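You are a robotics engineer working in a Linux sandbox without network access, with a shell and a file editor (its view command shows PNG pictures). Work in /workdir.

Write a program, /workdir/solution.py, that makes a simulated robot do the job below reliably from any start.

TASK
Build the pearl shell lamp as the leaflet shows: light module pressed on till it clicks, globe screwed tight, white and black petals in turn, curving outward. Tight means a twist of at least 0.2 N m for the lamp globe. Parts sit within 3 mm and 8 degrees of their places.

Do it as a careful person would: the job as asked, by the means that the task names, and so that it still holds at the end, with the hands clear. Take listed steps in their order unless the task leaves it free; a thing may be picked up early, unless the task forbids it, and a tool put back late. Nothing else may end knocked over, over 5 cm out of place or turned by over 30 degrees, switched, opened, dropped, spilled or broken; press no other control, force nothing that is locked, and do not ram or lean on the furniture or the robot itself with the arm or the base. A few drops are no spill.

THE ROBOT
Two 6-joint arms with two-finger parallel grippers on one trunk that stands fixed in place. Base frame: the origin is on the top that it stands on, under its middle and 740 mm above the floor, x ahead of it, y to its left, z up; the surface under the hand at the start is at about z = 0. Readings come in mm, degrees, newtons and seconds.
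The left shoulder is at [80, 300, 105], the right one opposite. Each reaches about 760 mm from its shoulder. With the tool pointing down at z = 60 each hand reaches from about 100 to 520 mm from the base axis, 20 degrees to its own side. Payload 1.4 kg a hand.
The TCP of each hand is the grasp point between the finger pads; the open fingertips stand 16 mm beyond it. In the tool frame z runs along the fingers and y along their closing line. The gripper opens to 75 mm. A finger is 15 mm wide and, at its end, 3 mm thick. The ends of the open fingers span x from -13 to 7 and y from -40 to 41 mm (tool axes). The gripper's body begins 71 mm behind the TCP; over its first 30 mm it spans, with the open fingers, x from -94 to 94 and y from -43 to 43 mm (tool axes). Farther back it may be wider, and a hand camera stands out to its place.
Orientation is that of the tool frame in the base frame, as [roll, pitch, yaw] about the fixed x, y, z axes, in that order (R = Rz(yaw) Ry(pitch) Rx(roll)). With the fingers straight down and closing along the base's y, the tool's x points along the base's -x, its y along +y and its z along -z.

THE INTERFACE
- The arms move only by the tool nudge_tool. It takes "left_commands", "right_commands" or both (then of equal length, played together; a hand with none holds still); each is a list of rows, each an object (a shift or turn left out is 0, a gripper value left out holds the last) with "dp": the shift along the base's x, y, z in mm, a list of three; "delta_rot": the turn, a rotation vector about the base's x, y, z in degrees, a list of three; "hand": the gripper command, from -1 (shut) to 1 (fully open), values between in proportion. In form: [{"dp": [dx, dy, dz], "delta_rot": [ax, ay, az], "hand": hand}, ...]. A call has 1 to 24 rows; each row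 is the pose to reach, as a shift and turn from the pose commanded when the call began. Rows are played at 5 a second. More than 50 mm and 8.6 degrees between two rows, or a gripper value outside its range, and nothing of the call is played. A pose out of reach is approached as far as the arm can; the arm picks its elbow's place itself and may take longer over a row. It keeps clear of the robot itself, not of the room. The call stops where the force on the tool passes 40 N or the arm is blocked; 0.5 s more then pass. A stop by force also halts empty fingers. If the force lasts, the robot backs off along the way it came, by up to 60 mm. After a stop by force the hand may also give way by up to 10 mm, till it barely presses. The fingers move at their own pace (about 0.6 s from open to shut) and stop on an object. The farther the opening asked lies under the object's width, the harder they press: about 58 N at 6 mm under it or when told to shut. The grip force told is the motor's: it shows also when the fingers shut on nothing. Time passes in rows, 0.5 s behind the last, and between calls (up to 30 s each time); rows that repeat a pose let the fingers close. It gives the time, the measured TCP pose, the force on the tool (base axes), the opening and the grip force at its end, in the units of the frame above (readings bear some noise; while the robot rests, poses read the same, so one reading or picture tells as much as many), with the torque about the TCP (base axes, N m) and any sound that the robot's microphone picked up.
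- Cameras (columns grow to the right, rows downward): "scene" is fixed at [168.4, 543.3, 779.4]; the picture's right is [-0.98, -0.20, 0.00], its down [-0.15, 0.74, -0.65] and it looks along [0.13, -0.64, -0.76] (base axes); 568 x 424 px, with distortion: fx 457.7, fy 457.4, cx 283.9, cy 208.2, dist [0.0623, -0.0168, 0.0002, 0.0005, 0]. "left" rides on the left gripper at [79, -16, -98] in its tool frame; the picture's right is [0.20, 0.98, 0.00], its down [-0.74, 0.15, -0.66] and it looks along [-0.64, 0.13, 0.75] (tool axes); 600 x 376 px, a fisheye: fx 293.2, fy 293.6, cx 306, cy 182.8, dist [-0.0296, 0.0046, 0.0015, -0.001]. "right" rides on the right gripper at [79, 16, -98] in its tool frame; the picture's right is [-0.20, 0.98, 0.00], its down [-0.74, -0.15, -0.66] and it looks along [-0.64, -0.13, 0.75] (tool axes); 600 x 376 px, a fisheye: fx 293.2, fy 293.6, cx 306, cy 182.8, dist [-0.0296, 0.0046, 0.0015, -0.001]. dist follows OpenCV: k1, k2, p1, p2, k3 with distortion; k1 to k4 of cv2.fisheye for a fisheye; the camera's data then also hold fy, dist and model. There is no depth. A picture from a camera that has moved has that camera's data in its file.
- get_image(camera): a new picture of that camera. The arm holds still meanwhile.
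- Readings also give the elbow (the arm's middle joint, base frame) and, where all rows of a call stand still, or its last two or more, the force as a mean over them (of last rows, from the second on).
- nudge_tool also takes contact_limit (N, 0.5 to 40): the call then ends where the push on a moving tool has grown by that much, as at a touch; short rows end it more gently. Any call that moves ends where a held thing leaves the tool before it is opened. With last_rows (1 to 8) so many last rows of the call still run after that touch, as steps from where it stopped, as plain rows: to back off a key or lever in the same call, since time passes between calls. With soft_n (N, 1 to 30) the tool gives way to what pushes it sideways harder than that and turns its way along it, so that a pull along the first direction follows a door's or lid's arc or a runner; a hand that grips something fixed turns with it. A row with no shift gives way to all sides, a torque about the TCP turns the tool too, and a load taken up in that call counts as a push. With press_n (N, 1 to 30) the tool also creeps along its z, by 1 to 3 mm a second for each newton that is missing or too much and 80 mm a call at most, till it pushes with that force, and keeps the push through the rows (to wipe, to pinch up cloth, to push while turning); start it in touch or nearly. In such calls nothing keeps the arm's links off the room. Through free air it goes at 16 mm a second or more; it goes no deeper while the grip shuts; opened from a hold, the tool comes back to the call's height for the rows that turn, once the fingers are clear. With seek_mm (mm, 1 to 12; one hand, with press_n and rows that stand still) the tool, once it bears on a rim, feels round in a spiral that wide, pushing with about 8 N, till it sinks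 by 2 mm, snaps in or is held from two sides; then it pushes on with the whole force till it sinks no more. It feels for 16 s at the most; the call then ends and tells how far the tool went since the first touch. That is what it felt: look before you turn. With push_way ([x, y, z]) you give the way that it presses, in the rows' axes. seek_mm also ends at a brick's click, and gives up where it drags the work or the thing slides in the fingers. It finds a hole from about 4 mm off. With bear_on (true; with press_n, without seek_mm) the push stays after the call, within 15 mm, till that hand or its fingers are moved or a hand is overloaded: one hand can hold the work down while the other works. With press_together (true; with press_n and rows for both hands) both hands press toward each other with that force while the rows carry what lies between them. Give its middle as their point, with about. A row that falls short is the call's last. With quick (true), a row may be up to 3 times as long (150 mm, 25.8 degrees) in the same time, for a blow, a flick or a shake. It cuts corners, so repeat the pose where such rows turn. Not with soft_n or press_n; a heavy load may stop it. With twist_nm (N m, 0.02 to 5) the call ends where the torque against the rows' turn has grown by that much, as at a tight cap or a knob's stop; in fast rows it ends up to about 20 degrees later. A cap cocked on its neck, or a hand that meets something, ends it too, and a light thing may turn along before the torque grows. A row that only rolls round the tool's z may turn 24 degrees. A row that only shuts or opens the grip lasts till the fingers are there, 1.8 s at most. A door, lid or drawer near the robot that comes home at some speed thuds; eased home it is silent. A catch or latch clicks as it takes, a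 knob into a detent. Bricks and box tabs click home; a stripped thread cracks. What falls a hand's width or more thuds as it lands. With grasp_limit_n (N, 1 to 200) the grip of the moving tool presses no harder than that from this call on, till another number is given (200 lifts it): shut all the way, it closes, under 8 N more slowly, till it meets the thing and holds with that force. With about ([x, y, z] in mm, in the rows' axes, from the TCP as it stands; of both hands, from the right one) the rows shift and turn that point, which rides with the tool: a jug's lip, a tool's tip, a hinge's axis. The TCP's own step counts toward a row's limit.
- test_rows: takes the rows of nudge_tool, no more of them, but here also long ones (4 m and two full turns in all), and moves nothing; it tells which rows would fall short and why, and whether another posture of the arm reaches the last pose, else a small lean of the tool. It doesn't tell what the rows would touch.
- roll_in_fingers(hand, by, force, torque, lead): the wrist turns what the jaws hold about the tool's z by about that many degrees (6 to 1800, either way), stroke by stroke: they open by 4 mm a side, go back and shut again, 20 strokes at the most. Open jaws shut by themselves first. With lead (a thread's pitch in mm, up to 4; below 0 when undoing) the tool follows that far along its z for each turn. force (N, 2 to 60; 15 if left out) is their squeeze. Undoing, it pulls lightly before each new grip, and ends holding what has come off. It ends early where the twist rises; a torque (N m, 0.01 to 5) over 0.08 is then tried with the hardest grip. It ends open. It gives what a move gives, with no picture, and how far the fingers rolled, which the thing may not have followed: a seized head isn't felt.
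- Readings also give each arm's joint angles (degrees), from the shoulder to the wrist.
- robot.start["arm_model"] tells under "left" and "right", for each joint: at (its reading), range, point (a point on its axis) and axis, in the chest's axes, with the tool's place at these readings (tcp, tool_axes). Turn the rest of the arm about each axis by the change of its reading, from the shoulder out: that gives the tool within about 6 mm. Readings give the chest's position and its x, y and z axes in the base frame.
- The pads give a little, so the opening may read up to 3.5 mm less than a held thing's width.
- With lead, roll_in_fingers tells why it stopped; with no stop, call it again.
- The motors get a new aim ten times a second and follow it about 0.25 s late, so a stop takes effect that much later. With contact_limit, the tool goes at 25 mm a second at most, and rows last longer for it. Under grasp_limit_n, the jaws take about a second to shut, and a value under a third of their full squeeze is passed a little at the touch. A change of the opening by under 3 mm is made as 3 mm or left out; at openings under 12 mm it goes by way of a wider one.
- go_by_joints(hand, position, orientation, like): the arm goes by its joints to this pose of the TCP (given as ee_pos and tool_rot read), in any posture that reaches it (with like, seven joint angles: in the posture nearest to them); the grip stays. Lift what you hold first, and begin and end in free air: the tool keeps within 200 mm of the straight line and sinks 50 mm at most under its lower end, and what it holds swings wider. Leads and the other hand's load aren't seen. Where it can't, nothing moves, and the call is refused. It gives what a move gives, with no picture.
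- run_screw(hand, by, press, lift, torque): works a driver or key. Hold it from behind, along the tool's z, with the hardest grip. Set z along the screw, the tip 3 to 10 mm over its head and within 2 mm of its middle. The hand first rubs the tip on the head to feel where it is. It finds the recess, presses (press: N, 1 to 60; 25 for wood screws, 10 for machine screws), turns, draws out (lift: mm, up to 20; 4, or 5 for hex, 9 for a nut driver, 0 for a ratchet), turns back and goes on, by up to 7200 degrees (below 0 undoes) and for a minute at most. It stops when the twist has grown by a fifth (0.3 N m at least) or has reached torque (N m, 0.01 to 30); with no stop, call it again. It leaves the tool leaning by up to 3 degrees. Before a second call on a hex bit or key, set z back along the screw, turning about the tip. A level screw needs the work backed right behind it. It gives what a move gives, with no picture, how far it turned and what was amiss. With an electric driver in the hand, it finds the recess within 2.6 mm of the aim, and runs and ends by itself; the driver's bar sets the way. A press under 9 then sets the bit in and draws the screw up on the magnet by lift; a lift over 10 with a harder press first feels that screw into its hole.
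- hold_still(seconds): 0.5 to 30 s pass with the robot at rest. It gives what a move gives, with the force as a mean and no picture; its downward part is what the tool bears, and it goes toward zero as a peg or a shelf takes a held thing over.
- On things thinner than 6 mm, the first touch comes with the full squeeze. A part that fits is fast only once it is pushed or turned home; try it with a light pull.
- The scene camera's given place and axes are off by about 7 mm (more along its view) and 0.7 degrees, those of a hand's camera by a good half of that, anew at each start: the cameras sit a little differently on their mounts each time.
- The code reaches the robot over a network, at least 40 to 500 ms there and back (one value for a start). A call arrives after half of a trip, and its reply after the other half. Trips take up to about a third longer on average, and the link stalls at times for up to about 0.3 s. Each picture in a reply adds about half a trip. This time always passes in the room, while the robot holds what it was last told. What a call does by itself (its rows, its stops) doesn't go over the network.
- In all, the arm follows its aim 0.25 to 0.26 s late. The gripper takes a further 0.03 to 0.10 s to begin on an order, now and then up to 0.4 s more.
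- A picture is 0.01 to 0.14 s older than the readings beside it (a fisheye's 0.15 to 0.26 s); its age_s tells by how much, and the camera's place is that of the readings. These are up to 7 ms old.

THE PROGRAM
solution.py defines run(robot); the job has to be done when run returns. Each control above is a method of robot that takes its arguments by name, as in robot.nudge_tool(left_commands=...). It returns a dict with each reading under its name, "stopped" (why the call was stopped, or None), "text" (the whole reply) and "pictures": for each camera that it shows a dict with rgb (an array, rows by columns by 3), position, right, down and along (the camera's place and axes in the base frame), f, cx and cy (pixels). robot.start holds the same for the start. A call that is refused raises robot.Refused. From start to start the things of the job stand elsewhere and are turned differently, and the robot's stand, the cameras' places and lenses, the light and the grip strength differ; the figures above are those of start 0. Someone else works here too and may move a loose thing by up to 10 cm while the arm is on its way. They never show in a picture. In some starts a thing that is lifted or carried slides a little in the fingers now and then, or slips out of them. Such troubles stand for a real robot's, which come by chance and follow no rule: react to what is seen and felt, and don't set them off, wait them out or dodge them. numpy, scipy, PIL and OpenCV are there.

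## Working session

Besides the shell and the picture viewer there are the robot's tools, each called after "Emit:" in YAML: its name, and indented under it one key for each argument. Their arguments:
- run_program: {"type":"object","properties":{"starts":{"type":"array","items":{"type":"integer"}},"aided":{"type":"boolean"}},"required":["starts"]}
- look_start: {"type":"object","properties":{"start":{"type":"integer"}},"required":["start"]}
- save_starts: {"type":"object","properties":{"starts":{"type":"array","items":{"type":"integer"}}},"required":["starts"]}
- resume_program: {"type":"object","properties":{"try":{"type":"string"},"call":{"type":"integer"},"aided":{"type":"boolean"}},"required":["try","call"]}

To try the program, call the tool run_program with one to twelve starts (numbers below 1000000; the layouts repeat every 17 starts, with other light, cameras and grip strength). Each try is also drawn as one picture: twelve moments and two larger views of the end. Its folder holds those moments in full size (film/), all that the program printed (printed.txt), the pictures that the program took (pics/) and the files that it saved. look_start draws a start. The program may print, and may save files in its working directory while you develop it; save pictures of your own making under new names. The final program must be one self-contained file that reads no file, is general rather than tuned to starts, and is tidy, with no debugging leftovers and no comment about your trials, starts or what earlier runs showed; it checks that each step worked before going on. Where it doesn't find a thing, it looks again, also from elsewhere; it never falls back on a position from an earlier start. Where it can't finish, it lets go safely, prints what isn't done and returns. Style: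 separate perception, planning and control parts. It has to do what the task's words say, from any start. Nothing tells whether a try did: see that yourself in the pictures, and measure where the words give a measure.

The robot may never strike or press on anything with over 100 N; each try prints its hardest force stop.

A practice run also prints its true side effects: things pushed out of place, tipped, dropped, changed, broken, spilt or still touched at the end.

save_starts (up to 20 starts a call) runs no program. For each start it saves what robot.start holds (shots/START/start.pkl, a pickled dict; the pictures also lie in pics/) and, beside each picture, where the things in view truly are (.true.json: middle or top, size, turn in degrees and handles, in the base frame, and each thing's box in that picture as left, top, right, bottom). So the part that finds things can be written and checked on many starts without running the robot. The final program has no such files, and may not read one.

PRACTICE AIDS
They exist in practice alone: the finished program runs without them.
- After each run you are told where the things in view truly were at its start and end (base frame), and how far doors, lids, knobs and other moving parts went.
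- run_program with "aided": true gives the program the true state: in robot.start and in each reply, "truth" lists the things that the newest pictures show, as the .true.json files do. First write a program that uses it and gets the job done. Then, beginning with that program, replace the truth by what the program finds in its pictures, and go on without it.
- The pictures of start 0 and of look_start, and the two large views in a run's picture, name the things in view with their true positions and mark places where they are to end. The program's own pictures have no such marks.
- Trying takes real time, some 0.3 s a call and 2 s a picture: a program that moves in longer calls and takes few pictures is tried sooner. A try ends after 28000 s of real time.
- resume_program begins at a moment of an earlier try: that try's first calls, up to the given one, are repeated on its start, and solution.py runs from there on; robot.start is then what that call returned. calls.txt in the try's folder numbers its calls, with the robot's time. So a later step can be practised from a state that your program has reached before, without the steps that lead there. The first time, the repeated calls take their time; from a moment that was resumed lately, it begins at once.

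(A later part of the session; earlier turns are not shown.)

```bash
cd /workdir; ls; wc -l src/*.py dev/lamp.py; cat solution.py
```

```text
build.sh
dev
pics
runs
shots
solution.py
src
start0
versions
view
   142 src/10_geometry.py
   135 src/15_shapes.py
   396 src/20_vision.py
   473 src/25_world.py
   194 src/30_room.py
   545 src/35_routes.py
   314 src/40_control.py
   562 src/50_job.py
  2761 dev/lamp.py
  5522 total
import sys,os; sys.path.insert(0,'/workdir/dev'); import wrap
n=int(os.getcwd().split('start')[-1])
run=wrap.make(limit=1700,prepare=wrap.astray if n in (427,430) else None)
```

```bash
cd /workdir; cat src/50_job.py
```

```text
# ======================================================================================
# THE JOB
# ======================================================================================

SURVEY = np.array([  # joint angles from which a hand's camera sees its half of the table
    [-50, -13, 102, 61, 87, 25], [-53, -25, 97, 78, 86, 23], [-45, -45, 116, 80, 82, 17], [0, -45, 116, 80, 82, 17],
    [0, -24, 96, 78, 90, 0], [0, -4, 93, 60, 90, 0], [33, -14, 84, 81, 84, 94], [29, -31, 111, 81, 85, 45],
    [45, -44, 115, 79, 90, 0], [50, -38, 102, 73, 72, 71]], float)
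GRIPS = {"battery": 25, "module": 25, "globe": 25, "white petal": 20, "black petal": 20}  # in N
PATIENCE = {"battery": 1, "module": 1, "globe": 2, "white petal": 4, "black petal": 4}  # failures before a new hold
TRIES = 40  # steps that one part may take
FAULTS = (Trouble, ArithmeticError, LookupError, ValueError, cv2.error)  # after these a step is planned anew


class Job:
    """Builds the lamp stage by stage; after each step it plans anew from what the hands hold and the cameras see."""

    def __init__(self, robot):
        self.world = World(robot.start)
        self.heard, self.sought = [], set()
        self.hands = {side: Hand(robot, arm, self.heard) for side, arm in self.world.arms.items()}
        self.whites = self.slot = self.rested = None
        self.last_seen = np.array([300.0, 0, 0])
        self.turned, self.tight, self.base_turns = 0.0, False, 0

    @property
    def clicked(self):
        """Whether the module has snapped in and not come off since."""
        return [sound for sound in self.heard if sound in ("snap", "pop")][-1:] == ["snap"]

    # ---- moving about ----

    def posture(self, side):
        hand, load = self.hands[side], self.world.loads[side]
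        if load is None:
            return Posture(hand.joints, hand.opening)
        return Posture(hand.joints, load.width, placed(load.pose, part_balls(load.kind)))

    def room(self, side):
        return Room(self.world, side, self.world.things, self.posture(other_side(side)))

    def travel(self, side, joints):
        hand, posture = self.hands[side], self.posture(side)
        if not joint_margin(joints) > 0:
            raise Trouble(f"the {side} arm can't reach its goal")
        way = self.room(side).path(hand.joints, joints, posture.gap, posture.load)
        if way is None:
            self.world.mishaps[side] = np.r_[self.world.mishaps[side], [joints]]
            raise Trouble(f"no free way for the {side} arm")
        hand.bias = np.zeros(6)
        for start, corner in zip([hand.joints, *way], way):
            try:
                hand.play([corner])
            except Stopped as stop:
                if "other arm" in str(stop):
                    self.world.mishaps[side] = np.r_[self.world.mishaps[side], [joints]]
                    with suppress(Stopped):
                        hand.play([start])
                elif "left the tool" not in str(stop):
                    ahead = hand.joints + 8 * unit(corner - hand.joints)
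                    self.world.barred[side] = np.r_[self.world.barred[side], [ahead]]
                raise

    def park(self, side):
        if abs(self.hands[side].joints - PARKED).max() > 4:
            self.travel(side, PARKED)

    def reach(self, side, tool):
        """Brings a hand to rest at a pose."""
        hand = self.hands[side]
        self.travel(side, hand.arm.joints_for(tool))
        hand.settle(tool, tries=1)
        return hand

    def look_from(self, side, joints):
        hand = self.hands[side]
        self.park(other_side(side))
        self.travel(side, joints)
        hand.rest(2)
        return hand.look()

    def looks_at(self, point, count=3):
        """Pictures of a place from all round, taken one by one as they are asked for."""
        for side in nearer_first(point):
            for joints in viewpoints(Room(self.world, side, self.world.things), point, self.posture(side), count):
                yield self.look_from(side, joints)

    def looks_over_table(self, near):
        for side, joints in itertools.product(nearer_first(near), SURVEY):
            posture = self.posture(side)
            if Room(self.world, side, self.world.things).clearance(joints[None], posture.gap, posture.load) > 15:
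                yield self.look_from(side, joints)

    def looks_all_round(self, point):
        return itertools.chain(self.looks_at(point), self.looks_over_table(point))

    # ---- finding things ----

    def survey(self):
        world, views = self.world, []
        for side, hand in self.hands.items():
            own = []
            for joints in SURVEY:
                hand.play([joints] * 3)
                own.append(hand.picture())
            hand.play([PARKED])
            learn_table_colour(own)
            world.find_mount(own[::3])
            views += own
        for view in views:
            view.mask_fingers()
            view.even_light()
        world.find_base(views)
        if not world.all("base"):
            raise Trouble("the lamp's base is nowhere to be seen")
        world.calibrate()
        world.locate(world.base, views, 5)
        world.calibrate()
        world.find(world.missing(), views, (1.5, 0.5))
        for slack in (5, 3):
            for thing in world.things:
                world.locate(thing, views, slack)
            world.calibrate()
        world.find(world.missing(), views)

    def search(self, kind):
        """Looks for a missing thing where one was last seen and then all over the table; a find is checked closely."""
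        world, views, known = self.world, [], len(self.world.things)
        for side, hand in self.hands.items():
            hand.opening = hand.opening if world.loads[side] else OPEN
        for view in self.looks_all_round(self.last_seen * [1, 1, 0]):
            views.append(view)
            world.find([kind], views, since=-1)
            if len(world.things) > known:
                more = [look for thing in world.things[known:]
                        for look in itertools.islice(self.looks_at(thing.middle), 2)]
                views += more
                del world.things[known:]
                world.find([kind], views, since=-1 - len(more))
                world.things[known:] = [thing for thing in world.things[known:] if thing.evidence > 0.7]
            if len(world.things) > known:
                return
        self.sought.add(kind)
        raise Trouble(f"the {kind} is nowhere to be seen")

    def look_again(self, thing):
        self.world.things.remove(thing)
        self.last_seen = thing.middle
        self.search(thing.kind)

    def lamp_in(self, view, leeway):
        """The lamp's pose by a picture. If it isn't where it was, it is looked for, and the step begins anew."""
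        world = self.world
        lamp = world.sight_lamp(view)
        if lamp is None:
            looks = itertools.chain([view], self.looks_all_round(world.base.middle))
            found = any(world.find_lamp(look) for look in looks)
            raise Trouble("the lamp had to be looked for" if found else "the lamp is nowhere to be seen")
        if norm(difference(lamp, world.base.pose)) > leeway:
            world.move_lamp(lamp)
            raise Trouble("the lamp has moved")
        return lamp

    def face_lamp(self, side, tool):
        """Brings a hand to a pose by the lamp; gives the lamp's pose as the hand's camera finds it on the way."""
        world, load = self.world, self.world.loads[side]
        self.park(other_side(side))
        hand = self.reach(side, vantage(self.room(side), tool, self.posture(side), load))
        view = hand.look()
        if load is not None:
            self.check_load(side, view)
        before, lamp = world.base.pose, self.lamp_in(view, 12)
        world.move_lamp(lamp)
        if norm(difference(tool, hand.tool)) > 8:
            hand.glide(lamp @ inv(before) @ tool)
        return lamp

    def check_load(self, side, view=None):
        """Makes sure that a hand still holds its part, and how."""
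        hand, load = self.hands[side], self.world.loads[side]
        if not load.fills(hand.gap):
            raise Trouble(f"the {side} hand has lost the {load.kind}")
        return load.width < 10 or load.refine(view or hand.look(), hand.arm.mount)

    def spot(self, hand, thing, slack):
        """Corrects a loose part's pose by a hand's camera; tells whether that shows the part."""
        view = hand.look()
        sighting = self.world.sight(view, thing, thing.doubt(slack, slack, 1.5, 2.0 if is_petal(thing.kind) else 0.7))
        if sighting.good:
            thing.pose = view.pose @ sighting.pose
        return sighting.good

    def check_fitted(self, thing, *views):
        """Makes sure that a part sits in its seat; otherwise it counts as a loose one again."""
        for view in itertools.chain(views, self.looks_at(thing.middle, 2)):
            if self.world.sight_fitted(view, thing) is not None:
                return
        self.world.things.remove(thing)
        self.world.fallen.add(thing.kind)
        self.last_seen = thing.middle
        raise Trouble(f"the {thing.kind} is not in its seat")

    # ---- the steps ----

    def take(self, hand, kind, grasp, pose):
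        """Closes a hand on a part that lies at this pose, from where the hand waits before it."""
        tool = pose @ grasp.tool
        low = apply(tool, hand_balls(hand.side, round(grasp.opening))[:, :3])[:, 2].min() < 4.5
        hand.glide(shift(z=-1.0 * low) @ tool, pace=5)
        slip = unscrew(inv(hand.tool) @ tool) * [1, 0, 1, 0, 1, 0]
        hand.shut(HARDEST_GRIP if grasp.width < 10 else GRIPS[kind])
        load = Load(kind, grasp.width, screw(slip) @ inv(grasp.tool if grasp.squared is None else grasp.squared))
        if not load.fills(hand.gap):
            hand.open(grasp.opening)
            hand.glide(tool @ shift(z=-APPROACH))
            raise Trouble(f"the {hand.side} hand has missed the {kind}")
        load.width, load.doubt = hand.gap, load.slack(2.0 if is_petal(kind) else 0.8)
        return load

    def pick(self, thing, step):
        world, grasp, hand = self.world, step.grasp, self.hands[step.side]
        self.park(other_side(step.side))
        hand.opening = float(grasp.opening)
        self.reach(step.side, step.tool @ shift(z=-APPROACH))
        spin = inv(thing.pose) @ step.pose
        for slack in (4, 1.5):
            if slack < 4:
                hand.settle(thing.pose @ spin @ grasp.tool @ shift(z=-28), tries=2)
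            if not self.spot(hand, thing, slack):
                hand.glide(step.tool @ shift(z=-APPROACH))
                return self.look_again(thing)
            if norm(difference(thing.pose @ spin @ grasp.tool, step.tool)) > 8:
                return hand.glide(step.tool @ shift(z=-APPROACH))
        self.rested = thing.pose
        world.loads[hand.side] = self.take(hand, thing.kind, grasp, thing.pose @ spin)
        world.things.remove(thing)
        hand.glide(shift(z=45) @ hand.tool, pace=10)
        return self.check_load(hand.side)

    def drag_aside(self, petal, side, tools):
        hand, before = self.hands[side], petal.pose
        self.park(other_side(side))
        hand.opening = 0.0
        self.reach(side, tools[0] @ shift(z=-50))
        seen = self.spot(hand, petal, 4)
        if seen and norm(difference(petal.pose, before)) < 8:
            way = drag(hand, *petal.pose @ inv(before) @ tools)
            petal.pose = shift(*0.9 * way) @ petal.pose
            hand.glide(hand.tool @ shift(z=-50))
            seen = self.spot(hand, petal, 6)
        if not seen:
            self.look_again(petal)

    def hand_over(self, side, step):
        world, load, taker = self.world, self.world.loads[side], self.hands[step.side]
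        self.park(step.side)
        giver = self.reach(side, step.pose @ inv(load.pose))
        self.check_load(side)
        pose = giver.tool @ load.pose
        taker.opening = float(step.grasp.opening)
        self.reach(step.side, pose @ step.grasp.tool @ shift(z=-APPROACH))
        view = taker.look()
        doubt = Thing(load.kind, pose).doubt(3, 1.5, 3, 1.5)
        sighting = load.best_fit(view, inv(giver.tool) @ view.pose, doubt, giver.fingers_in(view), (0.4, 0.12))
        load.astray = not sighting.good
        if sighting.good:
            expected, pose = pose, view.pose @ sighting.pose
            if norm(difference(pose, expected)[3:]) > 9 and is_petal(load.kind):
                load.swing_like(replace(load, pose=inv(giver.tool) @ pose))
                raise Trouble(f"the {load.kind} has swung in the fingers")
        taker.settle(pose @ step.grasp.tool @ shift(z=-30), tries=2)
        taken = self.take(taker, load.kind, step.grasp, pose)
        world.loads = {side: None, step.side: taken}
        giver.open(load.width + 16)
        giver.glide(giver.tool @ shift(z=-APPROACH))
        taker.rest(1)
        view = giver.look()
        taken.refine(view, inv(taker.tool) @ view.pose, taker.fingers_in(view), (2.0, 0.7))
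        self.check_load(step.side)
        self.park(side)

    def lay(self, step):
        load = self.world.loads[step.side]
        self.park(other_side(step.side))
        hand = self.reach(step.side, shift(z=45) @ step.tool)
        self.check_load(step.side)
        tool = step.pose @ inv(load.pose)
        hand.glide(shift(z=12) @ tool)
        hand.glide(tool, pace=4)
        self.let_go(hand, Thing(load.kind, step.seat), tool)

    def let_go(self, hand, thing, tool):
        hand.open(self.world.loads[hand.side].width + 20)
        self.world.loads[hand.side] = None
        self.world.things.append(thing)
        hand.glide(tool @ shift(z=-50), pace=10)

    def fit(self, step):
        world, load, hand = self.world, self.world.loads[step.side], self.hands[step.side]
        entry, seat = entry_for(load.kind, step.grasp), inv(world.base.pose) @ step.pose
        hover = entry.pose(step.pose, entry.landing + (entry.depth + HOVER) * UP)
        lamp = self.face_lamp(step.side, hover @ inv(load.pose))
        mouth = lamp @ seat @ shift(z=entry.depth)
        try:
            depth = insert(hand, load, mouth, entry)
        except Stopped:
            depth = 0
        if depth < 0.7 * entry.depth or load.kind == "globe" and not self.clicked:
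            hand.glide(shift(z=HOVER + max(mouth[2, 3] - (hand.tool @ load.pose)[2, 3], 0)) @ hand.tool, pace=5)
            raise Trouble(f"the {load.kind} has not gone in well")
        if load.kind == "globe":
            seat, self.turned = shift(z=GLOBE_LOOSE), 0.0
        tool, thing = hand.tool, Thing(load.kind, world.base.pose @ seat, seat=seat)
        hand.glide(tool)
        self.let_go(hand, thing, tool)
        self.check_fitted(thing, hand.look())

    def watch_from(self, side, joints):
        """Takes a hand to a post by the lamp; gives its picture and the lamp's pose in that."""
        hand = self.hands[side]
        self.travel(side, joints)
        hand.rest(3)
        view = hand.look()
        return view, self.lamp_in(view, 14)

    def fit_petal(self, step):
        """One hand plants the petal while the other hand's camera watches its foot, from two posts in turn."""
        world, load, hand = self.world, self.world.loads[step.side], self.hands[step.side]
        watcher, entry = self.hands[other_side(step.side)], entry_for(load.kind, step.grasp)
        mouth = step.pose @ shift(z=entry.depth)
        hover, low = entry.pose(mouth, entry.landing + STANDOFF * UP, 0.5), entry.pose(mouth, entry.landing + 10 * UP)
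        posts = watch_pair(world, step, hover, low)
        if not posts:
            raise Trouble("no place to watch the slot from")
        watch, watcher.opening = Watch(world, watcher, hand, mouth), 0.0
        self.park(step.side)
        watch.aim(*self.watch_from(watcher.side, posts[0]))
        self.reach(step.side, hover @ inv(load.pose))
        try:
            watch.look()
            hand.settle(low @ inv(watch.held.pose), tries=2)
            watch.look()
            view, lamp = self.watch_from(watcher.side, posts[1])
            watch.aim(view, lamp)
            watch.look(view=view)
            for _ in range(2):
                if plant(hand, watch, entry) > entry.depth - 4:
                    break
                watch.lift(14)
                moved = inv(lamp) @ self.lamp_in(watcher.look(), 14)
                if norm(unscrew(moved)) > 2.5:
                    world.move_lamp(world.base.pose @ moved)
                    raise Trouble("the lamp has moved")
            else:
                raise Trouble(f"the {load.kind} has not gone in well")
        except Trouble:
            load.swing_like(watch.held)
            watch.lift(STANDOFF)
            raise
        tool, thing = hand.tool, Thing(load.kind, step.pose, seat=inv(world.base.pose) @ step.pose)
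        hand.glide(shift(z=-1) @ tool)
        self.let_go(hand, thing, tool)
        self.check_fitted(thing, watcher.look())

    def press_module(self):
        world, module = self.world, self.world.all("module")[0]
        if any(thing.kind == "globe" for thing in world.fitted):
            raise Trouble("the module has come loose under the globe")
        if "pop" in self.heard:
            self.check_fitted(module)
        empty = [side for side, load in world.loads.items() if load is None]
        found = press_step(world, empty, world.things, [apply(world.base.pose, MODULE_TOP * UP)])
        if found is None:
            return self.put_down()
        side, (tool,) = found
        hand, on_lamp = self.hands[side], inv(world.base.pose) @ tool
        hand.opening = 0.0
        lamp = self.face_lamp(side, tool @ shift(z=-40))
        press(hand, lamp @ on_lamp)
        hand.glide(tool @ shift(z=-40))
        if not self.clicked:
            self.check_fitted(module, hand.look())
            raise Trouble("the module has not clicked")

    def begin_stroke(self, height, span, clockwise=True):
        """Brings an open hand round the lamp's axis; gives the hand and the tool poses of its stroke."""
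        found = best_stroke(self.world, height, span)
        if found is None:
            raise Trouble("no hand can turn there")
        side, stroke = found[0], found[1][::1 if clockwise else -1]
        hand, on_lamp = self.hands[side], inv(self.world.base.pose) @ stroke
        hand.opening = OPEN
        stroke = self.face_lamp(side, stroke[0] @ shift(z=-APPROACH)) @ on_lamp
        hand.settle(stroke[0] @ shift(z=-10))
        return hand, stroke

    def turn_base(self, angle):
        """Turns the base by its socket or, once that is covered, by the tight globe."""
        height, width = (GLOBE_HOLD, ROUND_PARTS["globe"][0]) if self.tight else (SOCKET_HOLD, SOCKET_WIDTH)
        self.base_turns += 1
        hand, stroke = self.begin_stroke(height, max(abs(angle) + 2 * STROKE_STEP, 18), angle < 0)
        hand.glide(stroke[0])
        hand.shut(35 if self.tight else HARDEST_GRIP)
        if abs(hand.gap - width) < 5:
            with suppress(Stopped):
                hand.play(hand.arm.joints_for(stroke[:round(abs(angle) / STROKE_STEP) + 2]) + hand.bias)
        hand.rest(2)
        hand.glide(hand.tool)
        hand.open(OPEN)
        hand.glide(hand.tool @ shift(z=-APPROACH))
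        self.world.move_lamp(self.world.base.pose @ turn("z", angle))
        any(self.world.find_lamp(look) for look in self.looks_all_round(self.world.base.middle))

    def screw_globe(self):
        """Turns the globe till it resists, and then once more, slowly and with a firmer grip."""
        hand, stroke = self.begin_stroke(GLOBE_HOLD, STROKE_MOST)
        span = STROKE_STEP * (len(stroke) - 1)
        for _ in range(int(1250 / span) + 1):
            share, resisted = turn_stroke(hand, stroke, 16)
            self.turned += share * span
            if resisted:
                break
        self.tight = turn_stroke(hand, stroke[:5], 25, split=4)[1] and self.turned > 600
        hand.glide(stroke[0] @ shift(z=-APPROACH))
        if self.tight:
            globe = self.world.all("globe")[0]
            globe.seat = shift(z=GLOBE_TIGHT)
            globe.pose = self.world.base.pose @ globe.seat
            self.world.sight_fitted(hand.look(), globe)

    # ---- choosing the next step ----

    def free_seats(self, kind):
        """The seats that are left for a kind of part, by their slots."""
        base = self.world.base.pose
        if not is_petal(kind):
            return {0: base @ shift(z=SEATS[kind][1])}
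        self.whites = self.whites or white_slots(self.world)
        return {slot: slot_pose(base, slot) for slot in self.world.open_slots
                if (slot in self.whites) == (kind == "white petal")}

    def held_grasp(self, side):
        load = self.world.loads[side]
        return Grasp(inv(load.pose), min(load.width + 16, OPEN), load.width)

    def install(self, kind):
        """Takes one step toward fitting the parts of this kind."""
        world = self.world
        for side, load in world.loads.items():
            if load is not None:
                useful = load.kind == kind and load.troubles % (PATIENCE[kind] + 1) < PATIENCE[kind]
                return self.carry_on(side, load) if useful and not load.astray else self.put_down()
        angle = base_turn(world, range(-56, 1, 4), 25) if self.tight else base_turn(world, range(-28, 29, 4), 11)
        if angle and self.base_turns < 6:
            return self.turn_base(angle)
        if kind in world.missing() and (kind not in self.sought or not world.loose(kind)):
            return self.search(kind)
        for thing in world.loose(kind):
            thing.surface()
        seats, pairs = self.free_seats(kind), [(world.loose(kind)[0], 0)]
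        if is_petal(kind):
            pairs = petal_matches(world, kind, list(seats), world.things)[1]
        for thing, self.slot in pairs:
            dragging = is_petal(kind) and drag_step(world, thing)
            if dragging:
                return self.drag_aside(thing, *dragging)
            step = Planner(world, kind, [(seats[self.slot], 0)]).from_table(thing.pose)
            if step is not None:
                return self.pick(thing, step)
        blocker = blocker_step(world, world.loose(kind))
        if blocker is None:
            self.look_again(world.loose(kind)[0])
            raise Trouble(f"no way to take the {kind}")
        return self.pick(*blocker)

    def carry_on(self, side, load):
        seats = [(seat, LAY_COST / 2 * (slot != self.slot)) for slot, seat in self.free_seats(load.kind).items()]
        step = Planner(self.world, load.kind, seats).from_hand(side, self.held_grasp(side), self.rested)
        return self.put_down() if step is None else self.carry_out(side, step)

    def carry_out(self, side, step):
        load = self.world.loads[side]
        if step is None:
            raise Trouble(f"no way on for the {load.kind}")
        if step.action == "pass":
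            self.hand_over(side, step)
        elif step.action == "lay":
            self.lay(step)
        elif is_petal(load.kind):
            self.fit_petal(step)
        else:
            self.fit(step)

    def put_down(self):
        """Lays whatever the hands hold on a free place; a pinched petal is first taken by its tab, if it can be."""
        for side in [*SIDES, *SIDES]:
            load = self.world.loads[side]
            if load is not None:
                planner, grasp = Planner(self.world, load.kind, []), self.held_grasp(side)
                passes = planner.passes_back(side, grasp) if load.width < 10 and not load.astray else []
                lays = lay_places(planner.rooms[side], load.kind, grasp)
                self.carry_out(side, next(itertools.chain(passes, lays), None))

    def recover(self, fault):
        """Notes the postures in which a step has failed and whether a part has been lost, and untangles the arms."""
        for side, hand in self.hands.items():
            self.world.mishaps[side] = np.r_[self.world.mishaps[side], [hand.joints]]
            load = self.world.loads[side]
            if load is not None:
                load.troubles += 1
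                hand.rest(2)
                if not load.fills(hand.gap):
                    self.last_seen = hand.tool[:3, 3]
                    self.world.loads[side] = None
                    self.world.fallen.add(load.kind)
                    hand.open(load.width + 20)
        if "other arm" in str(fault):
            for side in 2 * sorted(SIDES, key=lambda side: self.world.loads[side] is not None):
                with suppress(Trouble):
                    self.park(side)

    def stages(self):
        """The leaflet's steps in order: their names, whether they are done, and what takes them a step further."""
        def fitting(kind):
            for number in range(WANTED[kind]):
                name = f"fitting {kind} {number + 1}" if is_petal(kind) else f"fitting the {kind}"
                yield name, sum(thing.kind == kind for thing in self.world.fitted) > number, lambda: self.install(kind)

        yield "finding the base", bool(self.world.all("base")), self.survey
        yield from fitting("battery")
        yield from fitting("module")
        yield "pressing the module on", self.clicked, self.press_module
        yield from fitting("globe")
        yield "screwing the globe tight", self.tight, self.screw_globe
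        yield from fitting("white petal")
        yield from fitting("black petal")

    def advance(self, action):
        try:
            action()
        except FAULTS as fault:
            print(f"Trying again: {fault}.")
            with suppress(Trouble):
                self.recover(fault)

    def run(self):
        tries = Counter()
        while True:
            left = [(name, action) for name, done, action in self.stages() if not done]
            if not left or tries[left[0][0]] == TRIES:
                break
            tries[left[0][0]] += 1
            self.advance(left[0][1])
        for action in [self.put_down] * 3 + [partial(self.park, side) for side in SIDES]:
            self.advance(action)
        print("Not done: " + ", ".join(name for name, _ in left) if left else "The lamp is built.")


def run(robot):
    Job(robot).run()
```

```bash
cd /workdir; cat src/30_room.py; cat dev/t2.py
```

```text
# ======================================================================================
# PLANNING: free space, paths, grasps and the way of each part to the lamp
# ======================================================================================

OPEN = 75.0
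PARKED = np.array([-45.0, -30, 97, 70, 90, 0])
JOINT_WEIGHTS = np.array([1.5, 1.3, 1.0, 0.9, 0.9, 0.7])
FAR = 30.0  # clearances beyond this are not told apart

# Bodies are lists of balls: x, y, z, radius.
ARM_BALLS = [
    np.array([(0, 0, z, 38) for z in (60, 110, 160, 210)] + [(0, 0, 264, 48)]),
    np.array([(x, 0, 60, 38) for x in (20, 70, 120, 170, 210)]),
    np.array([(0, 0, 0, 44), (37, 0, 0, 40)]),
    np.array([(0, 0, 0, 40)])]
BERTH = np.outer([20] * 5 + [48, 48, 42], [0, 0, 0, 1])  # the robot keeps the other arm so far from the lower links
PALM_BALLS = np.array([(x, y, -82, 22) for x in (-76, -45, -14) for y in (-27, 0, 27)]
                      + [(-44, 0, z, 33) for z in (-110, -135)] + [(25, 0, -106, 18), (52, 0, -104, 20)])
BODY_BALLS = np.array(  # the arms' mounts and the mast, with the margin that the robot keeps from them
    [(57, (300 + y) * side, 35, 48) for side in (1, -1) for y in (-68, -34, 0, 34, 68)]
    + [(68, 300, 100, 63), (68, -300, 100, 63), (-2, 0, 42, 60)]
    + [(-4, 0, z, 50) for z in range(70, 700, 35)], float)


@lru_cache(maxsize=64)
def hand_balls(side, gap):
    balls = []
    for z in (14.5, 10, 5, 0, -6, -13, -21, -30, -41, -54):
        back, front, *edges = (np.interp(z, FINGER_SECTIONS[:, 0], column) for column in FINGER_SECTIONS.T[1:])
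        size = (edges[2] - edges[1]) / 2
        for x in np.linspace(back + size * 0.6, front - size * 0.8, int((front - back) / (2 * size + 1)) + 2):
            inner, outer = (np.interp(x, (back, front), pair) for pair in (edges[:2], edges[:1:-1]))
            radius = max((outer - inner) / 2, 0.7 * size)
            balls += [(x, way * (gap / 2 + inner + radius), z, radius) for way in (1, -1)]
    return np.r_[balls, PALM_BALLS, [(*ArmModel.MOUNT * [1, SIDES[side], 1], 16)]]


@lru_cache(maxsize=None)
def part_balls(kind):
    points = thinned(SHAPES[kind].skin, 12.0)
    return np.c_[points, np.full(len(points), 3.0)]


def placed(pose, balls):
    points = apply(pose, balls[:, :3])
    return np.concatenate([points, np.broadcast_to(balls[:, 3:], points.shape[:-1] + (1,))], -1)


def gap_between(balls, others):
    """The least gap between each of several bodies and one other body."""
    flat = balls.reshape(-1, 4)
    gaps = (cdist(flat[:, :3], others[:, :3]) - others[:, 3]).min(1) - flat[:, 3]
    return gaps.reshape(balls.shape[:-1]).min(-1)


@dataclass
class Posture:
    """An arm's joints, the gap of its fingers, and the balls of what it holds, in the tool's frame."""

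    joints: np.ndarray
    gap: float = OPEN
    load: np.ndarray = field(default_factory=lambda: np.zeros((0, 4)))


def arm_balls(arm, posture):
    """The balls of the upper arm, of the rest of the arm, and of the hand with its load."""
    *links, tool = arm.links(posture.joints)
    upper, *lower = (placed(link, balls) for link, balls in zip(links, ARM_BALLS))
    return upper, np.concatenate(lower, -2), placed(tool, np.r_[hand_balls(arm.side, round(posture.gap)), posture.load])


class Room:
    """The free space of one arm among the things and beside the other arm."""

    def __init__(self, world, side, things, other=None):
        self.world, self.side, self.arm = world, side, world.arms[side]
        self.cloud = cKDTree(np.concatenate([[0 * UP]] + [apply(thing.pose, thing.shape.skin) for thing in things]))
        self.height = self.cloud.maxes[2]
        upper, lower, hand = arm_balls(world.arms[other_side(side)], other or Posture(PARKED))
        self.other = np.concatenate([upper, lower, hand], -2).reshape(-1, 4)
        self.bodies = np.r_[BODY_BALLS, np.concatenate([upper, lower + BERTH, hand], -2).reshape(-1, 4)]

    def gaps(self, joints, gap, load=None):
        """For each row of joint angles, how far the arm keeps from the table, the leaflet, the things and the robot."""
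        posture = Posture(joints, gap) if load is None else Posture(joints, gap, load)
        upper, lower, hand = arm_balls(self.arm, posture)
        balls = np.concatenate([upper, lower, hand], 1)
        x, y, z, radius = np.moveaxis(balls, -1, 0)
        table = z - radius + 3 * (radius < 3)
        ahead = np.interp(y, ACROSS, self.world.free_ahead) - x
        leaflet = np.where(z - radius < 290, (ahead + LEAFLET_LEAN * z) * 0.8 - radius, FAR)
        things = np.full(z.shape, FAR)
        for chosen, size in ((radius < 8, 8), (radius >= 8, 45)):
            chosen &= z - radius < self.height + FAR
            things[chosen] = self.cloud.query(balls[chosen][:, :3], distance_upper_bound=FAR + size)[0] - radius[chosen]
        balls = balls[:, upper.shape[1]:]
        near = cdist(self.bodies[:, :3], balls[:, [0, 5, 7, 8, -1], :3].reshape(-1, 3)).min(1) < 330
        bodies = gap_between(balls, self.bodies[near]) if near.any() else np.full(len(joints), FAR)
        own = norm(hand[:, :, None, :3] - upper[:, None, :, :3], axis=-1) - hand[:, :, None, 3] - upper[:, None, :, 3]
        barred = cdist(joints, self.world.barred[self.side]).min(1, initial=FAR)
        berth = gap_between(np.concatenate([upper, lower + BERTH], 1), self.other)
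        gaps = np.c_[table.min(1), leaflet.min(1), things.min(1), bodies, own.min((1, 2)), barred, berth]
        return np.minimum(gaps, FAR)

    def clearance(self, joints, gap, load=None):
        return self.gaps(joints, gap, load).min(1)

    def free(self, joints, least, gap, load=None):
        """Which of many rows of joint angles leave this much clearance."""
        chunks = [self.clearance(joints[first:first + 50], gap, load) for first in range(0, len(joints), 50)]
        return np.concatenate([[], *chunks]) > least

    def wariness(self, joints):
        """A cost for each row of joint angles that grows with the steps that have failed near it."""
        return 2 * np.nan_to_num(np.exp(-(cdist(joints, self.world.mishaps[self.side]) / 15) ** 2)).sum(1)

    def costs(self, stations, least=0.0):
        """The cost of each candidate that has to pass all stations, each of tool poses and a gap.

        It rises steeply before the joints' limits, the stretched arm and the least clearance.
        """
        joints = [self.arm.joints_for(tools) for tools, _ in stations]
        margin = np.min([joint_margin(q) for q in joints], 0)
        elbow = np.nan_to_num(np.min([q[:, 2] for q in joints], 0))
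        room = np.where((margin > 1.5) & (elbow > 21), FAR, -np.inf)
        for q, (_, gaps) in zip(joints, stations):
            gaps = np.broadcast_to(gaps, room.shape)
            for gap in np.unique(gaps):
                chosen = (gaps == gap) & (room > least)
                if chosen.any():
                    room[chosen] = np.minimum(room[chosen], self.clearance(q[chosen], gap))
        cost = (np.interp(margin, (1.5, 4, 8, 16, 40), (12, 3, 1, 0.5, 0.2))
                + np.interp(room - least, (0, 2, 3, 5, 10, 30), (16, 6, 3, 1.5, 0.7, 0.2))
                + np.interp(elbow, (21, 28, 40, 55), (12, 3, 1, 0))
                + np.max([self.wariness(q) for q in joints], 0))
        return np.where(room > least, cost, np.inf)

    def path(self, start, goal, gap, load=None):
        """Joint angles to pass on the way from start to goal, or None."""
        ends = np.array([start, goal])
        tools = self.arm.tool(ends)
        nodes = [ends, self.arm.joints_for(tools @ shift(z=-50))]
        nodes += [self.arm.joints_for(shift(z=rise) @ tools) for rise in (40, 90, 160)]
        for posture in ([-25, 95, 70, 90], [-10, 70, 75, 90], [-50, 110, 60, 90]):
            nodes.append(np.c_[ends[:, 0], [posture] * 2, ends[:, 5]])
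        random = np.random.default_rng(0)
        for extra, care in ((0, 1 / 8), (0, 1 / 25), (40, 1 / 25), (150, 1 / 25)):
            nodes.append(start + random.random((extra, 1)) * (goal - start) + random.normal(0, 25, (extra, 6)))
            points = np.concatenate(nodes)
            points = np.r_[ends, points[2:][joint_margin(points[2:]) > 3]]
            gaps = self.gaps(points, gap, load)
            room = np.maximum(gaps.min(1, keepdims=True), np.minimum(gaps, 4))
            usable = (gaps.min(1) > 8) | (np.arange(len(points)) < 2)
            way = self.shortest_way(points[usable], room[usable], partial(self.passable, gap, load, care))
            if way is not None:
                return way
        return None

    @staticmethod
    def shortest_way(points, room, passable):
        queue, reached = [(0.0, 0.0, 0, [])], set()
        lengths = cdist(points * JOINT_WEIGHTS, points * JOINT_WEIGHTS) + 5
        for _ in range(600):
            if not queue:
                break
            _, length, node, way = heapq.heappop(queue)
            if node in reached or way and not passable(points[[way[-1], node]], room[[way[-1], node]]):
                continue
            if node == 1:
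                return points[way[1:] + [1]]
            reached.add(node)
            for onward in set(range(len(points))) - reached:
                total = length + lengths[node, onward]
                heapq.heappush(queue, (total + lengths[onward, 1] * (onward != 1), total, onward, way + [node]))
        return None

    def passable(self, gap, load, care, ends, room):
        """Whether a straight move of the joints keeps well clear; from tight ends, what is asked grows with care."""
        travel = 7 * norm((ends[1] - ends[0]) * JOINT_WEIGHTS)
        share = np.linspace(0, 1, int(travel / 20) + 3)[1:-1, None]
        needed = np.minimum(room[0] + share * travel * care, room[1] + (1 - share) * travel * care) - 1
        joints = ends[0] + share * (ends[1] - ends[0])
        return all((self.gaps(joints[k::3], gap, load) > np.minimum(needed[k::3], 20)).all()
                   for k in (1, 0, 2) if len(share) > k)


def other_side(side):
    return "right" if side == "left" else "left"


def nearer_first(point):
    return sorted(SIDES, key=lambda side: -SIDES[side] * point[1])
from ev import *
R=Run('063_start432'); j=R.job(571); h=j.hands['right']; room=j.room('right'); P=j.posture('right')
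print(h.joints,joint_margin(h.joints),P.gap,room.gaps(h.joints[None],P.gap))
T=h.tool
for name,t in [('back%d'%b,T@shift(z=-b)) for b in (10,20,30,50)]+[('up%d'%b,shift(z=b)@T) for b in (10,20,40,90,160)]:
    q=h.arm.joints_for(t); print(name,q,'%.1f'%joint_margin(q),room.gaps(q[None],P.gap)[0] if np.isfinite(q).all() else '')
for n in range(560,572):
    a,k,r=R.log[n]
    if a=='nudge_tool': print(n,r['right_joint angles'],r['right_ft_force'],r['stopped'])
```

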